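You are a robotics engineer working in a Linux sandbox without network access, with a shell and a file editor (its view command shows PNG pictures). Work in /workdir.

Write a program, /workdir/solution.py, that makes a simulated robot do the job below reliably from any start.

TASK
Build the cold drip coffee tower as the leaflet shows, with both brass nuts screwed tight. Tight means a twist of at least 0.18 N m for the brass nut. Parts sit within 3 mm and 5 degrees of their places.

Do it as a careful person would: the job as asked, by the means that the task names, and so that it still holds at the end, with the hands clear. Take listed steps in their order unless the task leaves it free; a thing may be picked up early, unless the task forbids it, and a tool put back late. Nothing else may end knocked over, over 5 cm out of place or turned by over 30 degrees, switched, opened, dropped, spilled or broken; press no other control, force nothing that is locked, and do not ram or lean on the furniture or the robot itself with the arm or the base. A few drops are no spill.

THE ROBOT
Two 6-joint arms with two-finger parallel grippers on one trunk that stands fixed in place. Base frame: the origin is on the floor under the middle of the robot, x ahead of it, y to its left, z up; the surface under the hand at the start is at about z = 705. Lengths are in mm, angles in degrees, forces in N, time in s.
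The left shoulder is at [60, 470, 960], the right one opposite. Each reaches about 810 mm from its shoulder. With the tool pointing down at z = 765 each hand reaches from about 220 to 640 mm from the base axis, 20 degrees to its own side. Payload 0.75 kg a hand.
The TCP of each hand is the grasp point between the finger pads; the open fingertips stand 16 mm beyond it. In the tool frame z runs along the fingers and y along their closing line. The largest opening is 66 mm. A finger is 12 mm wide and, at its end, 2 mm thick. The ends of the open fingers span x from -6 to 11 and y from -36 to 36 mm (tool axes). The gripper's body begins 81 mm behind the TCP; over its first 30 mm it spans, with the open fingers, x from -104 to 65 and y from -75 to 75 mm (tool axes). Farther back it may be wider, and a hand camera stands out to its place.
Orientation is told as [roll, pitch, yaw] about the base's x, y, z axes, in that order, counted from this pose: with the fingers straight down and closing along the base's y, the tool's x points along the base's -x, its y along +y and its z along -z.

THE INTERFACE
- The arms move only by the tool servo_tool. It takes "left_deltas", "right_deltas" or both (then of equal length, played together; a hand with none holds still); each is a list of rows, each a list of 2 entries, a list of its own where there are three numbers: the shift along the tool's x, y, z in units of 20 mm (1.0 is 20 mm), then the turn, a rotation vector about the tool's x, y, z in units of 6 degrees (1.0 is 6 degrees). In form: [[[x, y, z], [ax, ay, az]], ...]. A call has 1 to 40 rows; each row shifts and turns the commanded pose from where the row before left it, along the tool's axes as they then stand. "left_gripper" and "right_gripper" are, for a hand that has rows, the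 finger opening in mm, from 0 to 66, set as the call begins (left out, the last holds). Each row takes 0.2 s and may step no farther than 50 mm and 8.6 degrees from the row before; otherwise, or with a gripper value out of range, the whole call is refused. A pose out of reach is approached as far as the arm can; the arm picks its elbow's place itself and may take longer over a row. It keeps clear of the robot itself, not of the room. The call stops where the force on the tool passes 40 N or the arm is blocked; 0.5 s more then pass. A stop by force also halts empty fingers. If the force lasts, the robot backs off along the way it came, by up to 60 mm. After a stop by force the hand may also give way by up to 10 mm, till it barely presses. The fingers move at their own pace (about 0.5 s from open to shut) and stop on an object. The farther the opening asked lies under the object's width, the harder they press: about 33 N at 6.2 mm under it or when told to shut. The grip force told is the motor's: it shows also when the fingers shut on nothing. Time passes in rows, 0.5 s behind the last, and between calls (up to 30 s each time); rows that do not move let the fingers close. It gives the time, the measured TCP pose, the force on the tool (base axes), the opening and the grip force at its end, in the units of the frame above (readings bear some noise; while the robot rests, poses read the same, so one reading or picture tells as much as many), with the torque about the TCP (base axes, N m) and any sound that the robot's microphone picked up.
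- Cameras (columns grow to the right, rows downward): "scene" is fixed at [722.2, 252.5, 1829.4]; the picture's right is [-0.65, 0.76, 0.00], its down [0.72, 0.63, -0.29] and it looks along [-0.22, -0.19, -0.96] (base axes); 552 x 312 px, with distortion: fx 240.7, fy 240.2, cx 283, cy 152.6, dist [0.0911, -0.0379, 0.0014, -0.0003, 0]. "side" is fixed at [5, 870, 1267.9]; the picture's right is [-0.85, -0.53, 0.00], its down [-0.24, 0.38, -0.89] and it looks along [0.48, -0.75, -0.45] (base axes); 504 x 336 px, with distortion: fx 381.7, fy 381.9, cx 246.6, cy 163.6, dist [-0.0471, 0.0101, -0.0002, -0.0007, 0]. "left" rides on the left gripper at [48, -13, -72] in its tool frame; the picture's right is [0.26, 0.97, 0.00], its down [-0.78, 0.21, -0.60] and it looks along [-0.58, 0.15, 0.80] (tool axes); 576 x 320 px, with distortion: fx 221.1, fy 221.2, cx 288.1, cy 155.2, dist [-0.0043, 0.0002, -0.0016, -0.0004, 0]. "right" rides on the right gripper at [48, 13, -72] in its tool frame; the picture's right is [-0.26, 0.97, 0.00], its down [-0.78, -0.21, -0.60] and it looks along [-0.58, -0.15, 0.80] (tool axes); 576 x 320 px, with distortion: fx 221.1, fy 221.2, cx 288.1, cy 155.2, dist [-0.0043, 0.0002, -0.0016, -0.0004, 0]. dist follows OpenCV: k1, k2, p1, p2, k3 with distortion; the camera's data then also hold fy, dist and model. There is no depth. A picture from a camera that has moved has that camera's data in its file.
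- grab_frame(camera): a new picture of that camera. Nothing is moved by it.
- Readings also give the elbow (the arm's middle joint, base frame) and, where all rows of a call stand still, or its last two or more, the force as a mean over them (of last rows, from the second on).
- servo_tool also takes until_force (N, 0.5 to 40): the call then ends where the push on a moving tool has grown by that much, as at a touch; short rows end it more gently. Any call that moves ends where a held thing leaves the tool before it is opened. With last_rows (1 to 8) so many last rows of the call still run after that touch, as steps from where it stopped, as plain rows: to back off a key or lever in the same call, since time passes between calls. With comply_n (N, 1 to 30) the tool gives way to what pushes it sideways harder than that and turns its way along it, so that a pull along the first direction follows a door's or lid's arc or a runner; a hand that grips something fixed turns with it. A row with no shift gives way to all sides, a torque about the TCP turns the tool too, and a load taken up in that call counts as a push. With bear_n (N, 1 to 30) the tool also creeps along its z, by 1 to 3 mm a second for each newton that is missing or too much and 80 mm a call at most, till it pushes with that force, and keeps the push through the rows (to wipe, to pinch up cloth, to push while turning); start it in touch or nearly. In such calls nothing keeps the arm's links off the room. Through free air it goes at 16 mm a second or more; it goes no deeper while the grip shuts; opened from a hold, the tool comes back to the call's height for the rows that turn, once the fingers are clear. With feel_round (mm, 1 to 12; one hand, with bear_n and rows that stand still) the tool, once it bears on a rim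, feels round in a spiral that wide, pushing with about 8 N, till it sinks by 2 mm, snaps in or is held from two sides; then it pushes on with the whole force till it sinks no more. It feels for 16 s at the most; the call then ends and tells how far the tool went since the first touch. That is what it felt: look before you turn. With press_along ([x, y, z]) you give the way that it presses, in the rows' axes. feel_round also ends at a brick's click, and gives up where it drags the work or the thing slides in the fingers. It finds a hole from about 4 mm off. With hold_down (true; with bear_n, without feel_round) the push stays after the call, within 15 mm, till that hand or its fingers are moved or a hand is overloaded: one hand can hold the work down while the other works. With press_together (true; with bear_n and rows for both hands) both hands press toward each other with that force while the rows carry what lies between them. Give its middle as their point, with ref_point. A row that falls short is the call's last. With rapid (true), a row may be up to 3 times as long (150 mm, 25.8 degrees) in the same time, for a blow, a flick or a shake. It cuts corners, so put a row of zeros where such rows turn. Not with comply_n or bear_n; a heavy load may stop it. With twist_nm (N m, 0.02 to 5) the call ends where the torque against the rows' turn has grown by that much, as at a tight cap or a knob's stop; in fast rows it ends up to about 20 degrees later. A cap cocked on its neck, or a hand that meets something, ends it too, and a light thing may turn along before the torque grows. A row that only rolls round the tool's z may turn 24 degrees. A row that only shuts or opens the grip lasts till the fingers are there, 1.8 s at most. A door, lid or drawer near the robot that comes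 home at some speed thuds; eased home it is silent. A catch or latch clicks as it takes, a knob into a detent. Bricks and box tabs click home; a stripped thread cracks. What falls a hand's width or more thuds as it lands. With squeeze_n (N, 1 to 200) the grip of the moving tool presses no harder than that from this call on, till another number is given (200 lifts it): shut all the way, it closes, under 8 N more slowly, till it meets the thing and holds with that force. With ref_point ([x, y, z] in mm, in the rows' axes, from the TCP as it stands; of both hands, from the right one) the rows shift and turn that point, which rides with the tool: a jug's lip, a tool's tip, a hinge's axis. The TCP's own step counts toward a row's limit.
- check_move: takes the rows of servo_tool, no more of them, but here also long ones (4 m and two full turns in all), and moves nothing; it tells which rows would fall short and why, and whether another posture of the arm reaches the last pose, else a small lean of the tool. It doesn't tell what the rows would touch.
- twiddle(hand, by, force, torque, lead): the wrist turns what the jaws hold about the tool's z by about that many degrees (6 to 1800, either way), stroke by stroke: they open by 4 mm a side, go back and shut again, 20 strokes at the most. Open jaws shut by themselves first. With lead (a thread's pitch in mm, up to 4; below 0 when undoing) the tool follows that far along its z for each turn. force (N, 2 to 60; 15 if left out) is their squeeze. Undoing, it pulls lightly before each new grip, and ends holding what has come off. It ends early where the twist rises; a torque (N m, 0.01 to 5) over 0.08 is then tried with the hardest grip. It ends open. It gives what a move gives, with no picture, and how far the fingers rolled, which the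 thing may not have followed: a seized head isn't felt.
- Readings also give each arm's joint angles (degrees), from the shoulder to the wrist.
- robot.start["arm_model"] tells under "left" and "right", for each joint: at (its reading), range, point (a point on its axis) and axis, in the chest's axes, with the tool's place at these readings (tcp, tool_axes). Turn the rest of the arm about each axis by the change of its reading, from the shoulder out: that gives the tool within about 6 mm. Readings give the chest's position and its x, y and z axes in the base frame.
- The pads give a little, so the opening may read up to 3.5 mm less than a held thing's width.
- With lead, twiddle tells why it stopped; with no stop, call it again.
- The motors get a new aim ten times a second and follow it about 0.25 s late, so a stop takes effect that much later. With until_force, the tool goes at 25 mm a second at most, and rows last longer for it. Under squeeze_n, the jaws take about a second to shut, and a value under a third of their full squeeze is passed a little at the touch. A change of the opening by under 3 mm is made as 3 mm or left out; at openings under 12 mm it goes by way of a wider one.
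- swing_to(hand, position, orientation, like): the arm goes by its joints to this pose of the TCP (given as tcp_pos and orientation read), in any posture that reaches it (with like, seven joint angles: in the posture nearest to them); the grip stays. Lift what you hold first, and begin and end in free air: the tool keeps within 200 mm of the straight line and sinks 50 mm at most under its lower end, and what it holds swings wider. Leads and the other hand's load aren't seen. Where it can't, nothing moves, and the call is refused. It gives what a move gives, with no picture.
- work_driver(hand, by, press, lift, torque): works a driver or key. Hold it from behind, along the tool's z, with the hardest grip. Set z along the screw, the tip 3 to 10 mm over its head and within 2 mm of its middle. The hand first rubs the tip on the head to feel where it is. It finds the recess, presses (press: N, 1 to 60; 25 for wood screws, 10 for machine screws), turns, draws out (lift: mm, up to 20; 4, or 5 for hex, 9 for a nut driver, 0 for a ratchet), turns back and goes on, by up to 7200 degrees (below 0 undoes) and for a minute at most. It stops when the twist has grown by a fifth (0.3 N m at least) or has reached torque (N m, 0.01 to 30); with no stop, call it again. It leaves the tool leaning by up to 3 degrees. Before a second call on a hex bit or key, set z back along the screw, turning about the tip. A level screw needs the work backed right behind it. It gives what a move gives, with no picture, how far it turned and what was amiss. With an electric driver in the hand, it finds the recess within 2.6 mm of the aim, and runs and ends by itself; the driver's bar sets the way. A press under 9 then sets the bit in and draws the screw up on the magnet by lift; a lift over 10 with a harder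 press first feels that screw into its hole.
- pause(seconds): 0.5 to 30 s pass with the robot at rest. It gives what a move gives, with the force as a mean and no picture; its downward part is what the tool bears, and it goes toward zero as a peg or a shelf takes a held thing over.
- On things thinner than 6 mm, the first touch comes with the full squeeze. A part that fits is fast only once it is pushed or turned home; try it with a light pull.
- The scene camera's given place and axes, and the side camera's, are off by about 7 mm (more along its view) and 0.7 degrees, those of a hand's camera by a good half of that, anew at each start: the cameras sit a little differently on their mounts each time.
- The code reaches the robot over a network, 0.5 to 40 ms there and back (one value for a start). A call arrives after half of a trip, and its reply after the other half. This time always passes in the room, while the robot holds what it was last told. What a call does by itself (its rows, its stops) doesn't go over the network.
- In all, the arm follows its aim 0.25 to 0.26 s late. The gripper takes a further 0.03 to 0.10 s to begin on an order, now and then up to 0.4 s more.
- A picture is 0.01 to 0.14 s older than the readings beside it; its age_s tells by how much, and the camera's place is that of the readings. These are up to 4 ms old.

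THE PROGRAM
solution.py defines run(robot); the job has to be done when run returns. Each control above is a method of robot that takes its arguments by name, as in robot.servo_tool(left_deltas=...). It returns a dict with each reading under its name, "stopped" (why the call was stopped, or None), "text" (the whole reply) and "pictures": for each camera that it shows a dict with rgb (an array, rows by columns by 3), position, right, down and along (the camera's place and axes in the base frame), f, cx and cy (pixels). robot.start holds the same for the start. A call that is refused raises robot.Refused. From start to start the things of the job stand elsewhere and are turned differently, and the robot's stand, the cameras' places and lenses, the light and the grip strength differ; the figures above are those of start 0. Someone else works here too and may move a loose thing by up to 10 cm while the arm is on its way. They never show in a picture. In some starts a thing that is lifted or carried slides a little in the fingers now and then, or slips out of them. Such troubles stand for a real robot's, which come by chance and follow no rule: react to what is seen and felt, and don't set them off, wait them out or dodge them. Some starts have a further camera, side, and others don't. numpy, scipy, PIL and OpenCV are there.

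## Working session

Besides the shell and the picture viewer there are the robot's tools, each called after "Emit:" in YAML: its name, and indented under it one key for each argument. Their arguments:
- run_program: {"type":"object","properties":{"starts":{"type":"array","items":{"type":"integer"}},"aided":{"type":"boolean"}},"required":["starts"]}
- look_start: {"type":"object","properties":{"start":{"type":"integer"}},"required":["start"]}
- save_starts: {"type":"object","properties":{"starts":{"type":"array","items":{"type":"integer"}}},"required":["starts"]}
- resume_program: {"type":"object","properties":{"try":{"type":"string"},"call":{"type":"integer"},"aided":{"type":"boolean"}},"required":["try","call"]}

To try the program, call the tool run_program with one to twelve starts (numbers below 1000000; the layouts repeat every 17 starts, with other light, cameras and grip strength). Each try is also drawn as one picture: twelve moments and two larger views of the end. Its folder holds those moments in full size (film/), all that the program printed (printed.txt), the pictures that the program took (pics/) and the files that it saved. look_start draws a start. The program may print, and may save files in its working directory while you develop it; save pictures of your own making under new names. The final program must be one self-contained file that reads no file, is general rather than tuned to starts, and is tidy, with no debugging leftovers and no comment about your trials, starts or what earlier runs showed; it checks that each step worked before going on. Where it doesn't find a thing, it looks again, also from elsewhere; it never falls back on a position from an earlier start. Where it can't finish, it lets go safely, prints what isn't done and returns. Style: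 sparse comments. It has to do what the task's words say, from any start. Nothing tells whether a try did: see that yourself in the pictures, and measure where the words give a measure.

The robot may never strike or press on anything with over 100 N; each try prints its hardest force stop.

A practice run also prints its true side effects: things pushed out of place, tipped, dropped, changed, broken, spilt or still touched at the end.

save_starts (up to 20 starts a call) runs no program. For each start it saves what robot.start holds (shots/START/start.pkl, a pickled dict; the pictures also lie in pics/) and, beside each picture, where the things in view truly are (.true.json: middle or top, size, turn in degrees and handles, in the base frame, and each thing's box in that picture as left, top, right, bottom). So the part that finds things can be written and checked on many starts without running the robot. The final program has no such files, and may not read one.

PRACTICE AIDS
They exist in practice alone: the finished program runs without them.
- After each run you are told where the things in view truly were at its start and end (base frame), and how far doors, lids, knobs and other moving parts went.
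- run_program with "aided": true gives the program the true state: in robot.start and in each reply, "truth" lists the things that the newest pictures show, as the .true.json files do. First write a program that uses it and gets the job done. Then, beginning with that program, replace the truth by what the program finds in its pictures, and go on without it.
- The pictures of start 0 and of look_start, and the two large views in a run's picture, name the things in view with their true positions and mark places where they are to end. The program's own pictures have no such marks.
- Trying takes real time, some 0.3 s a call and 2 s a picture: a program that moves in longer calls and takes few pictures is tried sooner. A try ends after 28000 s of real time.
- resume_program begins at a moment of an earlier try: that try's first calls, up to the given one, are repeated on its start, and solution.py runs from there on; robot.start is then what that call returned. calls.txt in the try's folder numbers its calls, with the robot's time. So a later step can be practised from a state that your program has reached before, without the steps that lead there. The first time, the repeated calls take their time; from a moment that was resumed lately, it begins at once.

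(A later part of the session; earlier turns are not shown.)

```bash
cd /workdir && ls && cat mk.sh && wc -l src/* dev/* tools/* && cat src/a_geom.py
```

```text
dev
mk.sh
pics
runs
shots
solution.py
src
start0
tools
v
#!/bin/sh
# usage: mk.sh [dev files...]  -> solution.py
cd /workdir && cat src/[a-y]_*.py "$@" > solution.py && python -c "compile(open('solution.py').read(),'s','exec')"
  183 src/a_geom.py
  119 src/b_shapes.py
  143 src/c_view.py
  129 src/d_fit.py
  127 src/e_arm.py
   21 dev/p1.py
   18 dev/p2.py
   16 dev/p3.py
   18 dev/p4.py
    9 dev/p5.py
   58 dev/probe_lib.py
   18 dev/q1.py
   23 dev/q2.py
   17 dev/rec.py
   14 tools/an1.py
   35 tools/an2.py
    9 tools/an3.py
   21 tools/an4.py
   62 tools/ba.py
   17 tools/cam.py
   23 tools/kin.py
   65 tools/load.py
   16 tools/mont.py
   11 tools/tri_finger.py
    6 tools/up.py
 1178 total
"""Builds the cold drip coffee tower with two arms, guided by the hand cameras."""
import itertools

import cv2
import numpy as np
from scipy.spatial import ConvexHull

cv2.setNumThreads(1)

TABLE = 705.0
EX, EY, EZ = np.eye(3)
rad, deg, norm = np.radians, np.degrees, np.linalg.norm


class Trouble(Exception):
    """A step did not work."""


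# ---------------------------------------------------------------- geometry

def unit(v):
    return v / np.maximum(norm(v, axis=-1, keepdims=True), 1e-12)


def rot(vector):
    return cv2.Rodrigues(np.asarray(vector, float))[0]


def rotvec(R):
    v = np.array([R[2, 1] - R[1, 2], R[0, 2] - R[2, 0], R[1, 0] - R[0, 1]]) / 2
    sine, cosine = norm(v), (np.trace(R) - 1) / 2
    if cosine < -0.99:
        return cv2.Rodrigues(np.ascontiguousarray(R))[0].ravel()
    return v * np.arctan2(sine, cosine) / max(sine, 1e-12)


def rx(a):
    c, s = np.cos(a), np.sin(a)
    return np.array([[1, 0, 0], [0, c, -s], [0, s, c]])


def ry(a):
    c, s = np.cos(a), np.sin(a)
    return np.array([[c, 0, s], [0, 1, 0], [-s, 0, c]])


def rz(a):
    c, s = np.cos(a), np.sin(a)
    return np.array([[c, -s, 0], [s, c, 0], [0, 0, 1]])


def squared_up(R):
    u, _, v = np.linalg.svd(np.asarray(R, float))
    return u @ v


def pose(p=(0, 0, 0), R=np.eye(3)):
    T = np.eye(4)
    T[:3, :3], T[:3, 3] = R, p
    return T


def inverse(T):
    return pose(-T[:3, :3].T @ T[:3, 3], T[:3, :3].T)


def apply(T, points):
    return np.asarray(points, float) @ T[:3, :3].T + T[:3, 3]


def shifted(T, step):
    return pose(T[:3, 3] + step, T[:3, :3])


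def nudged(T, x):
    """T shifted by x[:3] and turned about its own origin by x[3:], both in the outer axes."""
    return pose(T[:3, 3] + x[:3], rot(x[3:]) @ T[:3, :3])


def difference(A, B):
    """The nudge that takes B to A."""
    return np.r_[A[:3, 3] - B[:3, 3], rotvec(A[:3, :3] @ B[:3, :3].T)]


def angle(a, b):
    return np.arccos(np.clip(unit(a) @ unit(b), -1, 1))


def turn_onto(a, b):
    axis = np.cross(a, b)
    if norm(axis) < 1e-9:
        axis = np.cross(a, EX if abs(a[0]) < 0.9 else EY)
    return rot(unit(axis) * angle(a, b))


def wrap(a):
    return (a + np.pi) % (2 * np.pi) - np.pi


def cross_matrices(v):
    o = np.zeros(len(v))
    return np.stack([o, -v[:, 2], v[:, 1], v[:, 2], o, -v[:, 0], -v[:, 1], v[:, 0], o], 1).reshape(-1, 3, 3)


def camera_pose(picture):
    return pose(picture["position"], squared_up(np.array([picture[k] for k in ("right", "down", "along")]).T))


# ---------------------------------------------------------------- kinematics

class Chain:
    """One arm's kinematics. Angles are radians, signed alike for both arms."""

    JOINTS = [0, 1, 3, 4, 5, 6]

    def __init__(self, start, name):
        model = start["arm_model"][name]
        chest = np.round(start["chest position"])
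        points = np.array(model["point"])[self.JOINTS] + chest
        flip = np.sign(model["axis"][0][2])
        self.signs = np.array([flip, 1, 1, flip, 1, flip])
        self.limits = rad(np.array(model["range"])[self.JOINTS])
        at = rad(np.array(model["at"])[self.JOINTS]) * self.signs
        tool = pose(model["tcp"] + chest, squared_up(np.array(model["tool_axes"]).T))
        self.shoulder = points[1]
        upper = (rz(at[0]) @ ry(at[1])).T @ (points[2] - points[1])
        self.upper, self.bend = norm(upper), np.arctan2(upper[0], upper[2])
        self.fore = norm(points[4] - points[2])
        self.hand = norm(tool[:3, 3] - points[4])
        self.told_mount = inverse(tool) @ camera_pose(start["pictures"][name])
        self.mount = self.told_mount.copy()
        self.offsets = np.zeros(6)

    def links(self, q):
        """Tool pose, joint axes and a point on each axis."""
        waist = rz(q[0])
        elbow = self.shoulder + self.upper * waist @ ry(q[1] + self.bend)[:, 2]
        fore = waist @ ry(q[1] + q[2])
        wrist = elbow + self.fore * fore[:, 2]
        rolled = fore @ rz(q[3])
        R = rolled @ ry(q[4]) @ rz(q[5])
        axes = np.array([EZ, waist[:, 1], waist[:, 1], fore[:, 2], rolled[:, 1], R[:, 2]])
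        points = np.array([self.shoulder, self.shoulder, elbow, wrist, wrist, wrist])
        return pose(wrist + self.hand * R[:, 2], R), axes, points

    def fk(self, q):
        return self.links(q)[0]

    def jacobian(self, q, point=None):
        T, axes, points = self.links(q)
        return np.r_[np.cross(axes, (T[:3, 3] if point is None else point) - points).T, axes.T]

    def ik(self, T, near=None):
        """The elbow-up posture for a tool pose, or None out of reach."""
        w = T[:3, 3] - self.hand * T[:3, 2] - self.shoulder
        d = norm(w)
        if not abs(self.upper - self.fore) + 1 < d < self.upper + self.fore - 0.01:
            return None
        q0, slope = np.arctan2(w[1], w[0]), np.arctan2(np.hypot(w[0], w[1]), w[2])
        upper = slope - np.arccos((self.upper ** 2 + d * d - self.fore ** 2) / (2 * self.upper * d))
        fore = slope + np.arccos((self.fore ** 2 + d * d - self.upper ** 2) / (2 * self.fore * d))
        M = (rz(q0) @ ry(fore)).T @ T[:3, :3]
        q = np.array([q0, upper - self.bend, fore - upper + self.bend, np.arctan2(M[1, 2], M[0, 2]),
                      np.arccos(np.clip(M[2, 2], -1, 1)), np.arctan2(M[2, 1], -M[2, 0])])
        if near is not None and abs(wrap(q[3] - near[3])) > np.pi / 2:
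            q[3:] = wrap(q[3] + np.pi), -q[4], wrap(q[5] + np.pi)
        return q

    def slack(self, q):
        """How far the posture stays from the joint limits, the stretched elbow and the straight wrist."""
        told = q - self.offsets
        return min((told - self.limits[:, 0]).min(), (self.limits[:, 1] - told).min(),
                   q[2] - self.bend - rad(14), q[4] - rad(14), rad(115) - abs(q[3]))

    def read(self, reply, name):
        o = rad(reply[name + "_orientation"])
        T = pose(reply[name + "_tcp_pos"], rz(o[2]) @ ry(o[1]) @ rx(o[0]) @ ry(np.pi))
        rough = rad(np.array(reply[name + "_joint angles"])[self.JOINTS]) * self.signs
        fine = self.ik(T, rough)
        return fine if fine is not None and abs(fine - rough).max() < rad(0.3) else rough

    def camera(self, told):
        return self.fk(told + self.offsets) @ self.mount
```

```bash
cd /workdir && cat src/b_shapes.py src/c_view.py
```

```text
# ---------------------------------------------------------------- shapes

class Shape:
    """A rigid thing of upright tubes (r_in, r_out, z0, z1[, x]) and plates (dx, dy, z0, z1, holes as (x, r))."""

    def __init__(self, tubes=(), plates=(), wires=()):
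        self.tubes = np.array([(*t, 0)[:5] for t in tubes], float).reshape(-1, 5)
        self.plates = plates
        rings = [(r, z, t[4]) for t in self.tubes for r in t[:2] for z in t[2:4] if r > 0]
        lines = list(wires)
        for dx, dy, z0, z1, holes in plates:
            rings += [(r, z, x) for x, r in holes for z in (z0, z1)]
            corners = itertools.product((-dx, dx), (-dy, dy), (z0, z1))
            lines += [(a, b) for a, b in itertools.combinations(corners, 2) if np.count_nonzero(np.subtract(a, b)) == 1]
        self.rings = [ring for ring in rings if rings.count(ring) == 1]
        pieces = []
        for r, z, x in self.rings:
            a = np.linspace(0, 2 * np.pi, int(max(24, r * 5)), endpoint=False)
            out = np.c_[np.cos(a), np.sin(a), 0 * a]
            pieces.append(np.c_[r * out + [x, 0, z], np.cross(EZ, out) * r * a[1]])
        pieces += [self.line(a, b) for a, b in lines]
        self.fixed = np.vstack(pieces)
        low, high = self.fixed[:, :3].min(0), self.fixed[:, :3].max(0)
        self.middle, self.height, self.radius = (low + high) / 2, high[2], norm(high - low) / 2

    @staticmethod
    def line(a, b):
        n = int(norm(np.subtract(b, a)) / 1.2) + 1
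        step = np.subtract(b, a) / n
        return np.c_[a + step * (np.arange(n)[:, None] + 0.5), np.tile(step, (n, 1))]

    def edges(self, eye):
        """Points on the edges and outlines seen from the eye, each with the step to its neighbour."""
        pieces = [self.fixed]
        for _, r, z0, z1, x in self.tubes:
            away = np.hypot(eye[0] - x, eye[1])
            if away > r * 1.02:
                for a in np.arctan2(eye[1], eye[0] - x) + np.array([1, -1]) * np.arccos(r / away):
                    u, v = x + r * np.cos(a), r * np.sin(a)
                    pieces.append(self.line((u, v, z0), (u, v, z1)))
        both = np.vstack(pieces)
        return both[:, :3], both[:, 3:]

    def blocks(self, points, eye, skin=0.25):
        """Which of the straight ways from the points to the eye pass through the thing."""
        d = eye - points
        d = np.where(abs(d) < 1e-6, 1e-6, d)
        hit = np.zeros(len(points), bool)
        for r0, r1, z0, z1, x in self.tubes:
            t = np.clip((np.array([[z0 + skin], [z1 - skin]]) - points[:, 2]) / d[:, 2], 0, 1)
            p, a = points[:, :2] - [x, 0], (d[:, :2] ** 2).sum(1)
            b, c = (p * d[:, :2]).sum(1), (p * p).sum(1)
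            nearest = np.clip(-b / a, t.min(0), t.max(0))
            hit |= ((t[0] != t[1]) & ((a * nearest + 2 * b) * nearest + c < (r1 - skin) ** 2)
                    & (((a * t + 2 * b) * t + c).max(0) > (r0 + skin) ** 2))
        for dx, dy, z0, z1, holes in self.plates:
            box = np.array([[[skin - dx, skin - dy, z0 + skin]], [[dx - skin, dy - skin, z1 - skin]]])
            t = (box - points) / d
            t = np.clip([t.min(0).max(1), t.max(0).min(1)], 0, 1)
            inside = t[0] < t[1]
            ends = points[:, :2] + t[:, :, None] * d[:, :2]
            for x, r in holes:
                inside &= norm(ends - [x, 0], axis=2).max(0) > r + skin
            hit |= inside
        return hit


class Body:
    """A shape at a pose."""

    def __init__(self, kind, T):
        self.kind, self.shape, self.T = kind, SHAPES[kind], T
        self.score = 0.0

    @property
    def middle(self):
        return apply(self.T, self.shape.middle)

    @property
    def tilt(self):
        return angle(self.T[:3, 2], EZ)

    def blocks(self, points, eye):
        d = eye - points
        t = np.clip(((self.middle - points) * d).sum(1) / (d * d).sum(1), 0, 1)
        near = norm(points + t[:, None] * d - self.middle, axis=1) < self.shape.radius
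        if near.any():
            back = inverse(self.T)
            near[near] = self.shape.blocks(apply(back, points[near]), apply(back, eye))
        return near


ROD = 75.0
SHAPES = {
    "base": Shape([t + (x,) for x in (-ROD, ROD) for t in ((0, 7, 20, 103), (0, 4.5, 103, 223))],
                  [(100, 60, 0, 16, []), (100, 60, 16, 20, [(0, 30)])]),
    "jar": Shape([(0, 28.5, 0, 3), (26, 28.5, 3, 62)]),
    "strainer": Shape([(0, 25, 0, 2), (22, 25, 2, 10), (22, 29, 10, 17)]),
    "shelf": Shape(plates=[(95, 27, 0, 10, [(0, 17.5), (-ROD, 5.5), (ROD, 5.5)])]),
    "cup": Shape([(4, 16, 0, 12), (4, 27, 12, 15), (24.5, 27, 15, 64)]),
    "filter": Shape([(0, 23, 0, 4), (0, 4, 4, 66)]),
    "spreader": Shape([(5.5, 23.5, 0, 7), (5.5, 27, 7, 15)]),
    "sleeve": Shape([(5.5, 9, 0, 84)]),
    "nut": Shape([(4, 9, 0, 6), (4, 14.5, 6, 16)]),
    "tank": Shape([(4, 16, 0, 12), (4, 28.5, 12, 15), (26, 28.5, 15, 74)]),
    "valve": Shape([(0, 3, 0, 75), (0, 7, 75, 100)]),
    "lid": Shape([(8.5, 25, 0, 7), (8.5, 28.5, 7, 15)]),
    "board": Shape(plates=[(122.5, 170, 0, 9, [])]),
}


def finger_pieces(opening):
    tip = [(x, y, 16) for x in (-2, 8) for y in (0, 2.5)]
    mid = [(x, y, -33) for x in (-19, 18) for y in (6, 22)]
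    bump = [(x, y, z) for x, z in ((17, -33), (26, -42), (26, -52), (-24, -52), (-19, -33)) for y in (6, 26)]
    root = [(x, y, z) for x in (-24, 19) for y in (6, 26) for z in (-52, -81)]
    return [(np.array(p, float) + [0, opening / 2, 0]) * [1, side, 1] for side in (1, -1) for p in (tip + mid, bump, root)]


# ---------------------------------------------------------------- pictures and self-calibration

PLAY = rad([0.08, 0.08, 0.08, 0.16, 0.12, 0.35])


class View:
    """An undistorted picture of a hand camera, with the fingers masked out."""

    def __init__(self, picture, chain, told, opening):
        self.K = np.array([[picture["f"], 0, picture["cx"]], [0, picture.get("fy", picture["f"]), picture["cy"]],
                           [0, 0, 1]])
        rgb = np.ascontiguousarray(picture["rgb"], np.uint8)
        self.size = rgb.shape[1::-1]
        maps = cv2.initUndistortRectifyMap(self.K, np.array(picture.get("dist", np.zeros(5))), None, self.K,
                                           self.size, cv2.CV_32FC1)
        self.rgb = cv2.remap(rgb, *maps, cv2.INTER_CUBIC, borderMode=cv2.BORDER_REPLICATE)
        self.smooth = cv2.GaussianBlur(self.rgb.astype(np.float32), (0, 0), 0.5)
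        self.grain = 3 + 1.2 * np.median(norm(self.smooth[::4, 2:] - self.smooth[::4, :-2], axis=2)) / 2
        self.chain, self.told, self.opening = chain, told, opening
        self.play = np.zeros(6)
        self.locate()

    def locate(self):
        self.T = self.chain.camera(self.told + self.play)
        self.tool = self.T @ inverse(self.chain.mount)
        self.free = np.zeros(self.size[::-1], np.uint8)
        self.free[2:-2, 2:-2] = 1
        for corners in finger_pieces(self.opening):
            self.cover(apply(self.tool, corners))
        self.free = cv2.erode(self.free, np.ones((7, 7), np.uint8))

    def cover(self, corners):
        """Masks the outline of a convex body."""
        c = apply(inverse(self.T), corners)
        front, back = c[c[:, 2] > 5], c[c[:, 2] <= 5]
        if len(front):
            cuts = [a + (b - a) * (a[2] - 5) / (a[2] - b[2]) for a in front for b in back]
            uv = np.vstack([front] + cuts) @ self.K.T
            hull = cv2.convexHull(np.clip(uv[:, :2] / uv[:, 2:], -2e4, 2e4).round().astype(np.int32))
            cv2.fillConvexPoly(self.free, hull, 0)

    def project(self, points, T=None):
        T = self.T if T is None else T
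        c = (points - T[:3, 3]) @ T[:3, :3]
        depth = np.maximum(c[..., 2], 1e-3)
        return c[..., :2] / depth[..., None] * self.K[[0, 1], [0, 1]] + self.K[:2, 2], depth

    def rays(self, uv):
        return np.c_[uv, np.ones(len(uv))] @ np.linalg.inv(self.K).T @ self.T[:3, :3].T

    def sees(self, uv):
        u = np.clip(uv[..., 0] + 0.5, 0, self.size[0] - 1).astype(int)
        v = np.clip(uv[..., 1] + 0.5, 0, self.size[1] - 1).astype(int)
        return self.free[v, u] > 0

    def joint_map(self):
        return self.chain.jacobian(self.told + self.play + self.chain.offsets, self.T[:3, 3])


def table_features(view, step=1.3, half=420):
    """SIFT features of the picture laid flat on the table: pixels, places and descriptors."""
    middle = view.T[:3, 3] + view.T[:3, 2] * 200
    axis = np.arange(-half, half, step)
    grid = np.stack([*np.meshgrid(middle[0] + axis, middle[1] + axis), np.full((len(axis),) * 2, TABLE)], -1)
    uv, depth = view.project(grid)
    usable = view.sees(uv) & (depth > 50) & (norm(grid - view.T[:3, 3], axis=-1) < 620) & (grid[..., 0] > 170)
    grey = cv2.GaussianBlur(view.rgb.astype(np.float32).sum(2), (0, 0), 0.5)
    flat = cv2.remap(np.log(grey + 60), uv.astype(np.float32), None, cv2.INTER_CUBIC, borderMode=cv2.BORDER_REPLICATE)
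    flat = np.uint8(128 + 127 * np.tanh(7 * (flat - cv2.GaussianBlur(flat, (0, 0), 10))))
    sift = cv2.SIFT_create(1500, contrastThreshold=0.02, edgeThreshold=14, enable_precise_upscale=True)
    spots = {k.pt: k for k in sift.detect(flat, cv2.erode(usable.astype(np.uint8), np.ones((9, 9))))}
    for k in spots.values():
        k.angle = 0
    keys, words = sift.compute(flat, list(spots.values()))
    if len(keys) < 10:
        return None
    places = np.array([k.pt for k in keys]) * step - half + middle[:2]
    pixels = view.project(np.c_[places, np.full(len(places), TABLE)])[0]
    return pixels, places, np.sqrt(words / (words.sum(1, keepdims=True) + 1e-6))


def table_matches(views):
    features = [table_features(v) for v in views]
    matches = []
    for (i, a), (j, b) in itertools.combinations([f for f in enumerate(features) if f[1]], 2):
        near = (abs(a[1][:, None, 0] - b[1][:, 0]) < 90) & (abs(a[1][:, None, 1] - b[1][:, 1]) < 90)
        gap = np.sqrt(np.maximum(2 - 2 * (a[2] @ b[2].T) * near, 0))
        best, two = gap.argmin(1), np.partition(gap, 1, axis=1)[:, :2]
        mine = np.flatnonzero((two[:, 0] < 0.82 * two[:, 1]) & (gap.argmin(0)[best] == np.arange(len(best))))
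        if len(mine) >= 12:
            agree = cv2.findHomography(a[1][mine], b[1][best[mine]], cv2.RANSAC, 1.8)[1]
            if agree is not None and agree.sum() >= 10:
                mine = mine[agree.ravel() > 0]
                matches.append((i, j, a[0][mine], b[0][best[mine]]))
    return matches


def on_table(view, uv, height):
    """Where pixels meet the table, how that moves with the camera and the table, and its covariance."""
    d = view.rays(uv)
    reach = (height - view.T[2, 3]) / d[:, 2]
    along = (np.eye(3) - d[:, :, None] / d[:, 2, None, None] * EZ)[:, :2]
    slope = np.concatenate([along, -along @ cross_matrices(d * reach[:, None])], 2)
    blur = along @ view.T[:3, :2] * (0.5 * reach / view.K[0, 0])[:, None, None]
    return view.T[:2, 3] + d[:, :2] * reach[:, None], slope, d[:, :2] / d[:, 2:], blur @ blur.transpose(0, 2, 1)


def calibrate(chains, views):
    """Finds the joints' zero errors and the cameras' mounts from the table's grain; gives the matches per view."""
    matches = table_matches(views)
    n, first = len(views), 12 * len(chains)
    sigma = np.r_[np.tile(np.r_[[rad(2.5)] * 6, [2.5] * 3, [rad(0.4)] * 3], len(chains)), np.tile(PLAY, n), 0.5]
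    x = np.zeros(len(sigma))
    for turn in range(14):
        H, g, counts = np.zeros((6 * n + 1,) * 2), np.zeros(6 * n + 1), np.zeros(n, int)
        for i, j, a, b in matches:
            A, B = on_table(views[i], a, TABLE + x[-1]), on_table(views[j], b, TABLE + x[-1])
            white = np.linalg.inv(np.linalg.cholesky(A[3] + B[3]))
            r = (white @ (A[0] - B[0])[:, :, None])[:, :, 0]
            J = white @ np.concatenate([A[1], -B[1], (A[2] - B[2])[:, :, None]], 2)
            miss = norm(r, axis=1)
            w = np.repeat((1 + (miss / max(1.5, 60 * 0.55 ** turn)) ** 2) ** -2 / 4, 2)
            J, cols = J.reshape(-1, 13), np.r_[6 * i:6 * i + 6, 6 * j:6 * j + 6, 6 * n]
            H[np.ix_(cols, cols)] += J.T * w @ J
            g[cols] += J.T * w @ r.ravel()
            counts[[i, j]] += (miss < 2).sum()
        G = np.zeros((6 * n + 1, len(x)))
        G[-1, -1] = 1
        for i, view in enumerate(views):
            rows, k = slice(6 * i, 6 * i + 6), 12 * chains.index(view.chain)
            G[rows, k:k + 6] = G[rows, first + 6 * i:first + 6 * i + 6] = view.joint_map()
            G[rows, k + 6:k + 12] = np.kron(np.eye(2), view.tool[:3, :3])
        x -= np.linalg.solve(G.T @ H @ G + np.diag(sigma ** -2), G.T @ g + x / sigma ** 2)
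        for k, chain in enumerate(chains):
            chain.offsets = x[12 * k:12 * k + 6].copy()
            chain.mount = nudged(chain.told_mount, x[12 * k + 6:12 * k + 12])
        for i, view in enumerate(views):
            view.play = x[first + 6 * i:first + 6 * i + 6].copy()
            view.locate()
    calibrate.info = (x, np.sqrt(np.diag(np.linalg.inv(G.T @ H @ G + np.diag(sigma ** -2)))))  # DEV
    return counts
```

```bash
cd /workdir && cat src/d_fit.py src/e_arm.py
```

```text
# ---------------------------------------------------------------- fitting shapes to picture edges

SWAY = rad([0.15, 0.15, 0.15, 0.2, 0.2, 0.4])
DICE = np.random.default_rng(0)


def freedom(body, shift, turn, axes=np.eye(3), pivot=None):
    """How a body may be off (mm and degrees, one sigma), as twists about its origin."""
    lever = body.T[:3, 3] - (body.middle if pivot is None else pivot)
    turns = axes * rad(turn)
    modes = np.block([[axes * shift, np.cross(turns.T, lever).T], [np.zeros((3, 3)), turns]])
    return modes[:, norm(modes, axis=0) > 0]


def outline(body, view, T, blockers, gap=3.0):
    """The body's visible edge points: places, pixels, normals and how they move per millimetre."""
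    points, steps = body.shape.edges(apply(inverse(body.T), T[:3, 3]))
    points, steps = apply(body.T, points), steps @ body.T[:3, :3].T
    uv, depth = view.project(points, T)
    along = view.project(points + steps * 0.1, T)[0] - uv
    keep = view.sees(uv) & (depth > 15)
    keep &= np.diff(np.cumsum(keep * np.minimum(10 * norm(along, axis=1), gap)) // gap, prepend=0) > 0
    for other in blockers:
        keep[keep] = ~other.blocks(points[keep], T[:3, 3])
    uv, normal = uv[keep], unit(along[keep])[:, ::-1] * [1, -1]
    slope = np.c_[normal * view.K[[0, 1], [0, 1]], -((uv - view.K[:2, 2]) * normal).sum(1)] / depth[keep, None]
    return points[keep], uv, normal, slope @ T[:3, :3].T


def crossings(view, uv, normal, reach):
    """The strongest picture edges along each normal: offsets in pixels and strengths from 0 to 1."""
    offsets = np.arange(-reach - 1.5, reach + 1.6, 0.5)
    across = normal[:, ::-1] * [1, -1]
    at = uv[:, None, None] + offsets[:, None] * normal[:, None, None] + \
        np.array([-1.5, 0, 1.5])[:, None, None] * across[:, None, None]
    strip = cv2.remap(view.smooth, at.reshape(len(uv), -1, 2).astype(np.float32), None, cv2.INTER_CUBIC,
                      borderMode=cv2.BORDER_REPLICATE).reshape(len(uv), 3, -1, 3)
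    change = strip[:, :, 3:] - strip[:, :, :-3]
    g = norm(change.mean(1), axis=2) / 1.5
    askew = norm(change[:, 0] - change[:, 2], axis=2) / 3
    a, b, c = g[:, :-2], g[:, 1:-1], g[:, 2:]
    place = offsets[2:-3] + 0.25 + 0.25 * (a - c) / np.minimum(a - 2 * b + c, -1e-6)
    strength = b * b / (b * b + view.grain ** 2 + 3 * askew[:, 1:-1] ** 2)
    strength *= (b > a) & (b >= c) & view.sees(at[:, 1, 2:-3])
    top = np.argsort(-strength, axis=1)[:, :2 + int(reach // 3)]
    return np.take_along_axis(place, top, 1), np.take_along_axis(strength, top, 1)


def snap(d, places, strengths, width):
    pull = strengths * np.exp(-0.5 * ((places - d[..., None]) / width) ** 2)
    return pull.max(-1), places[np.arange(len(places)), pull.argmax(-1)]


def settle(J, places, strengths, x0, starts, widths):
    """Moves each start to the nearest good agreement of edges and prior; gives the best and its covariance."""
    x, eye = starts, np.eye(J.shape[1])
    for width in widths:
        pull, target = snap(x @ J.T, places, strengths, width)
        weighted = (pull ** 2 / (pull + 0.15) / (1.5 * width) ** 2)[:, None, :] * J.T
        H = weighted @ J + eye
        x = np.linalg.solve(H, weighted @ target[:, :, None] - x0[:, None])[:, :, 0]
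    best = np.argmax(snap(x @ J.T, places, strengths, widths[-1])[0].sum(1) - 0.7 * ((x + x0) ** 2).sum(1))
    return x[best], np.linalg.inv(H[best])


def promising(J, places, strengths, x0, reach, keep=14):
    """Draws poses from the prior and keeps those that lie on most edges."""
    steps = np.arange(-reach - 2, reach + 3, dtype=np.float32)
    table = snap(np.tile(steps[:, None], len(J)), places, strengths, 2.0)[0]
    table[[0, -1]] = table.mean()
    x = DICE.normal(size=(2400, J.shape[1])) * DICE.uniform(0.3, 1.3, (2400, 1))
    x[0] = 0
    for spread in (0.2, 0):
        index = np.clip(x @ J.T + reach + 2.5, 0, len(steps) - 1).astype(int)
        merit = table[index, np.arange(len(J))].sum(1) - 0.7 * ((x + x0) ** 2).sum(1)
        x = x[np.argsort(-merit)[:60]]
        if spread:
            x = np.vstack([x] + [x + DICE.normal(size=x.shape) * spread for _ in range(15)])
    return x[:keep]


def fit(free, views, others=(), reach=10, fixed=(), gap=3.0):
    """Fits bodies, given as (body, freedom), to the views; all but the fixed views may sway a little.

    Each body gets its score (the share of its edges found), the number of edge points seen and its covariance.
    """
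    bodies, origins = [b for b, _ in free], [b.T for b, _ in free]
    ends = np.cumsum([0] + [m.shape[1] for _, m in free] + [6 * (v not in fixed) for v in views])
    x, cameras = np.zeros(ends[-1]), [v.T for v in views]
    blockers = bodies + [b for b in others if b not in bodies]
    for body in bodies:
        body.score, body.seen, body.spread = 0.0, 0, np.eye(6) * 1e4
    for stage, span in enumerate((reach, 4, 3)):
        found = []
        for (i, (body, modes)), (j, view) in itertools.product(enumerate(free), enumerate(views)):
            points, uv, normal, slope = outline(body, view, cameras[j], blockers, gap * (1.5 if span > 4 else 1))
            if len(uv) > 3:
                J, k = np.zeros((len(uv), len(x))), len(free) + j
                J[:, ends[i]:ends[i + 1]] = np.c_[slope, np.cross(points - body.T[:3, 3], slope)] @ modes
                if view not in fixed:
                    J[:, ends[k]:ends[k + 1]] = -np.c_[slope, np.cross(points - cameras[j][:3, 3], slope)] \
                        @ view.joint_map() * SWAY
                found.append((J, *crossings(view, uv, normal, span), np.full(len(uv), i)))
        if not found:
            return
        J, places, strengths, owner = map(np.concatenate, zip(*found))
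        if span > 4:
            n, few = ends[len(free)], slice(None, None, len(J) // 500 + 1)
            part = J[few, :n], places[few], strengths[few], x[:n]
            x[:n] += settle(*part, promising(*part, span), (2.5, 2, 1.5, 1.2))[0]
        else:
            step, cover = settle(J, places, strengths, x, np.zeros((1, len(x))),
                                 (1.6, 1.3, 1, 0.8) if stage < 2 else (0.9, 0.7, 0.6))
            x += step
            pull = snap(J @ step, places, strengths, 0.9)[0]
            for i, (body, modes) in enumerate(free):
                own = slice(ends[i], ends[i + 1])
                body.seen = int((owner == i).sum())
                body.score = pull[owner == i].sum() / (body.seen + 5)
                body.spread = modes @ cover[own, own] @ modes.T
        for i, (body, modes) in enumerate(free):
            body.T = nudged(origins[i], modes @ x[ends[i]:ends[i + 1]])
        for j, view in enumerate(views):
            if view not in fixed:
                k = len(free) + j
                cameras[j] = nudged(view.T, view.joint_map() @ (SWAY * x[ends[k]:ends[k + 1]]))
    fit.cameras = cameras  # DEV


# ---------------------------------------------------------------- moving an arm

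STILL = [[0.0, 0.0, 0.0], [0.0, 0.0, 0.0]]
OPEN = 66.0


class Arm(Chain):
    """An arm that is steered in true poses, with its joints' sag and friction made up for."""

    def __init__(self, robot, name, arms):
        super().__init__(robot.start, name)
        self.robot, self.name, self.arms = robot, name, arms
        self.side = 1 if name == "left" else -1
        self.aim, self.way, self.held = None, np.ones(6), None
        self.learnt = np.zeros((2, 6))
        self.note(robot.start)

    def note(self, reply):
        self.told = self.read(reply, self.name)
        self.opening = float(reply[self.name + "_opening"])

    def call(self, control, **options):
        try:
            reply = getattr(self.robot, control)(**options)
        except self.robot.Refused as refusal:
            raise Trouble(f"the {self.name} arm refused a move: {refusal}")
        for arm in self.arms:
            arm.note(reply)
        return reply

    @property
    def q(self):
        return self.told + self.offsets

    @property
    def T(self):
        return self.fk(self.q)

    def lag(self, q, way):
        """How far the joints stay from their command when they last moved that way."""
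        load = self.load(q)
        friction = rad([0.33, 0.3, 0.6, 0.3, 0.3, 0.5] + abs(load) * [0, 0.06, 0.04, 0, 0, 0])
        learnt = self.learnt[0] * (1 - way) / 2 + self.learnt[1] * (1 + way) / 2
        return rad(load * [0, 0.125, 0.13, 0.45, 0.4, 0]) - friction * way + learnt

    def load(self, q):
        T, axes, points = self.links(q)
        masses = [(0.8, points[1:3].mean(0), 2), (0.9, points[2:4].mean(0), 3), (1.1, (points[5] + T[:3, 3]) / 2, 5)]
        return sum(m * 0.00981 * (np.cross(EZ, at - points) * axes).sum(1) * (np.arange(6) < n) for m, at, n in masses)

    def creep(self, q, way):
        """Backs off and comes to a posture from one side, so that friction acts alike each time."""
        back = self.lag(q, way) - self.lag(q, -way) - rad([0.4, 0.5, 0.5, 0.8, 0.8, 1.2]) * way
        self.way = way
        reply = self.send([self.command(q + back * share, way) for share in (1, 1, 0.55, 0.33, 0.15, 0)], 1)
        miss = self.q - q
        if not reply["stopped"] and abs(miss).max() < rad(1.5):
            self.learnt[(way > 0).astype(int), np.arange(6)] += 0.85 * miss
        return reply

    def command(self, q, way):
        return self.fk(q - self.offsets - self.lag(q, way))

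    def anchor(self):
        """Sets the commanded pose anew, to hold the arm where it is."""
        q = self.told - self.lag(self.q, np.zeros(6))
        T = self.fk(q)
        R = T[:3, :3] @ ry(np.pi)
        turns = deg([np.arctan2(R[2, 1], R[2, 2]), -np.arcsin(R[2, 0]), np.arctan2(R[1, 0], R[0, 0])])
        self.call("swing_to", hand=self.name, position=T[:3, 3].tolist(), orientation=turns.tolist(),
                  like=np.insert(deg(q) * self.signs, 2, 0).tolist())
        self.aim = T

    def rows(self, aims):
        rows = []
        for aim in aims:
            x = difference(aim, self.aim)
            n = int(max(norm(x[:3]) / 48, deg(norm(x[3:])) / 8.4)) + 1
            for _ in range(n):
                back = self.aim[:3, :3].T
                rows.append([(back @ x[:3] / n / 20).tolist(), (back @ deg(x[3:]) / n / 6).tolist()])
                self.aim = nudged(self.aim, x / n)
        return rows

    def send(self, aims, rest=0, **options):
        rows = self.rows(aims) + [STILL] * rest
        for k in range(0, len(rows), 40):
            reply = self.call("servo_tool", **{self.name + "_deltas": rows[k:k + 40]}, **options)
            if reply["stopped"]:
                self.aim = self.command(self.q, np.zeros(6))
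                break
        return reply

    def aims_along(self, path, stride=32.0):
        aims, a = [], self.q
        for b in path:
            self.way = np.where(abs(b - a) > rad(0.05), np.sign(b - a), self.way)
            steps = np.linspace(a, b, 9)
            moves = np.array([difference(self.fk(v), self.fk(u)) for u, v in zip(steps, steps[1:])])
            n = int(8 * max(norm(moves[:, :3], axis=1).max() / stride, deg(norm(moves[:, 3:], axis=1)).max() / 7.5)) + 1
            aims += [self.command(a + (b - a) * k / n, self.way) for k in range(1, n + 1)]
            a = b
        return aims

    def follow(self, path, stride=32.0, rest=1, **options):
        return self.send(self.aims_along(path, stride), rest, **options)

    def grip(self, opening, rest=3, **options):
        return self.send([], rest, **{self.name + "_gripper": float(opening)}, **options)

    def look(self):
        picture = self.robot.grab_frame(camera=self.name)["pictures"][self.name]
        return View(picture, self, self.told.copy(), self.opening)

    def hand_pose(self, x, y, z, heading, lean, roll=0):
        """A pose given for the right arm, mirrored for the left."""
        flip = -self.side
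        return pose((x, y * flip, z), rz(rad(heading) * flip) @ rx(rad(roll) * flip) @ ry(rad(180 - lean)))


PARK = (260, -520, 1010, 0, 0)
SURVEY = [(220, -210, 990, 10, -5, -5), (410, -130, 1040, -10, -20, 5), (440, -50, 1010, -40, -5, 10),
          (420, -100, 1010, -70, -30, 20), (440, -510, 1010, -170, -35, 0), (450, -420, 1040, -20, -30, 20),
          (230, -210, 1010, 90, -25, -10), (400, -110, 1010, 140, -35, 15), (470, -520, 1040, 90, -10, 10),
          (450, -470, 1040, 170, -35, 20), (410, -520, 990, 110, -20, -10), (260, -560, 990, 10, -10, 20)]
```

```bash
cd /workdir && cat tools/load.py dev/rec.py dev/q1.py
```

```text
import pickle,glob,os,sys,time
os.environ['OMP_NUM_THREADS']='1';os.environ['OPENBLAS_NUM_THREADS']='1'
import numpy as np
for f in sorted(glob.glob('/workdir/src/[a-y]_*.py')): exec(compile(open(f).read(),f,'exec'))
np.set_printoptions(precision=2,suppress=True,linewidth=220)
def old_views(run,pick=None):
    D=pickle.load(open(f'/workdir/runs/{run}/log.pkl','rb'));C={h:Chain(D['start'],h) for h in('left','right')}
    P=[l for l in D['log'] if l['kind']=='pic' and l['cam'] in C]
    V=[View(l['pic'],C[l['cam']],C[l['cam']].read(l['read'],l['cam']),l['read'][l['cam']+'_opening']) for l in (P if pick is None else [P[i] for i in pick])]
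    return D,C,V
def show_cal():
    x,s=calibrate.info
    for k in(0,12): print(' off',deg(x[k:k+6]),'+-',deg(s[k:k+6]),'mount',x[k+6:k+9],deg(x[k+9:k+12]),'+-',s[k+6:k+9],deg(s[k+9:k+12]))
    print(' play rms',deg(x[24:-1].reshape(-1,6).std(0)),'table',x[-1].round(2),s[-1].round(2))
def mont(ims,name,cols=4):
    ims=list(ims)
    while len(ims)%cols: ims.append(ims[0]*0)
    cv2.imwrite(name,np.vstack([np.hstack(ims[k:k+cols]) for k in range(0,len(ims),cols)])[:,:,::-1])
def draw(view,bodies,T=None,scale=4,crop=None,others=(),pad=14,size=None,gamma=1,dots=True):
    T=view.T if T is None else T
    U=[outline(b,view,T,list(bodies)+list(others),2.)[1] for b in bodies];A=np.vstack(U)
    if crop is None or len(A)==0: l,t,r,b=0,0,*view.size
    if crop is True and len(A):
        c=(A.min(0)+A.max(0))/2;h=(A.max(0)-A.min(0)).max()/2+pad;l,t=c-h;r,b=c+h
    elif crop is not None and crop is not True: l,t,r,b=crop
    if size: scale=size/(r-l)
    M=np.array([[scale,0,-l*scale],[0,scale,-t*scale]])
    src=view.rgb if gamma==1 else (255*(view.rgb/255.)**gamma).astype(np.uint8)
    im=cv2.warpAffine(src,M,(size,size) if size else (int((r-l)*scale),int((b-t)*scale)),flags=cv2.INTER_CUBIC)
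    if dots:
      for k,u in enumerate(U):
        for p in (u-[l,t])*scale: cv2.circle(im,(int(p[0]*8),int(p[1]*8)),8,[(255,0,255),(0,255,0),(0,0,255),(255,0,0),(0,255,255)][k%5],-1,cv2.LINE_AA,3)
    return im
def run4():
    D,C,V=old_views('004_start13');cal=pickle.load(open('/workdir/runs/004_start13/cal.pkl','rb'))
    for c,(o,m) in zip(C.values(),cal[-2:]): c.offsets,c.mount=o,m
    for v,p in zip(V,cal): v.play=p;v.locate()
    return D,C,V
KIND={'amber jar':'jar','jar strainer':'strainer','grounds cup':'cup','stemmed filter':'filter','drip spreader':'spreader','water tank':'tank','needle valve':'valve','tank lid':'lid','tower shelf':'shelf','brass sleeve':'sleeve','brass nut':'nut','drip tower base':'base','glassware board':'board','tower parts board':'board'}
def true_body(t):
    k=KIND[t['name']];return Body(k,pose([t['centre'][0],t['centre'][1],t['centre'][2]-t['size'][2]/2 if k!='board' else 705],rz(rad(t['yaw']))))
def read_log(run):
    f=open(glob.glob(f'/workdir/runs/{run}*/log.pkl')[0] if not os.path.exists(f'/workdir/runs/{run}/log.pkl') else f'/workdir/runs/{run}/log.pkl','rb');S=pickle.load(f);L=[]
    while True:
        try:L.append(pickle.load(f))
        except Exception:break
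    return S,L
def log_views(run,n=None):
    S,L=read_log(run);C={h:Chain(S,h) for h in('left','right')};last=S;V=[];TR={}
    for name,k,r in L:
        if isinstance(r,str):continue
        if 'time' in r:last=r
        if name=='grab_frame' and k['camera'] in C:
            h=k['camera'];V.append(View(r['pictures'][h],C[h],C[h].read(last,h),last[h+'_opening']));V[-1].truth=r.get('truth')
            for t in r.get('truth',[]):
                if t['name'] in KIND: TR[t['name'],tuple(np.round(np.array(t['centre'])/10))]=t
            if len(V)==n:break
    return S,C,V,list(TR.values())
def check_truth(V,TR,kinds=('tank','strainer','shelf','cup','sleeve','filter','lid','spreader','base')):
    B=[true_body(t) for t in TR];o=[]
    for b,tt in zip(B,TR):
        if tt['tilt'] or b.kind not in kinds:continue
        vs=sorted([v for v in V if v.sees(v.project(b.middle[None])[0])[0]],key=lambda v:norm(v.T[:3,3]-b.middle))[:12]
        m=b.middle;fit([(b,freedom(b,(3,3,3),(.3,.3,1)))],vs,B);o.append(f'{b.kind[:3]}{b.middle-m}'.replace('  ',' '))
    print('  ',*o)


import pickle, time as _time, traceback
np.set_printoptions(precision=2, suppress=True, linewidth=220)
class Recorder:
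    def __init__(s, robot):
        s.robot, s.start, s.Refused, s.log = robot, robot.start, robot.Refused, []
        s.f = open('log.pkl', 'wb'); pickle.dump(robot.start, s.f)
    def __getattr__(s, name):
        def f(**k):
            try: r = getattr(s.robot, name)(**k)
            except s.Refused as e:
                pickle.dump((name, k, str(e)), s.f); raise
            pickle.dump((name, k, dict(r)), s.f); s.f.flush(); s.log.append(name); s.last = r
            if 'truth' in r: s.truth = r['truth']
            return r
        return f
def run(robot):
    robot=Recorder(robot);arms=[];arms+=[Arm(robot,n,arms) for n in('left','right')]
    FR=[];V=[]
    def go(a,q):
        q0=a.q;r=a.follow([q],rest=2)
        if r['stopped']:print('STOP',r['stopped'])
        FR.append((a.name,q0,a.q,a.ik(a.aim,a.q),a.way.copy()))
    for a in arms:
        a.anchor();T=a.T
        if T[2,3]<1010: go(a,a.ik(shifted(T,[0,0,1010-T[2,3]])))
        go(a,a.ik(a.hand_pose(*PARK)))
    for a in arms:
        for s in SURVEY:
            go(a,a.ik(a.hand_pose(*s)));V.append(a.look())
        for o in(50,30,12,66):
            a.grip(o);a.look()
        go(a,a.ik(a.hand_pose(*PARK)))
    pickle.dump(FR,open('fr.pkl','wb'))
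```

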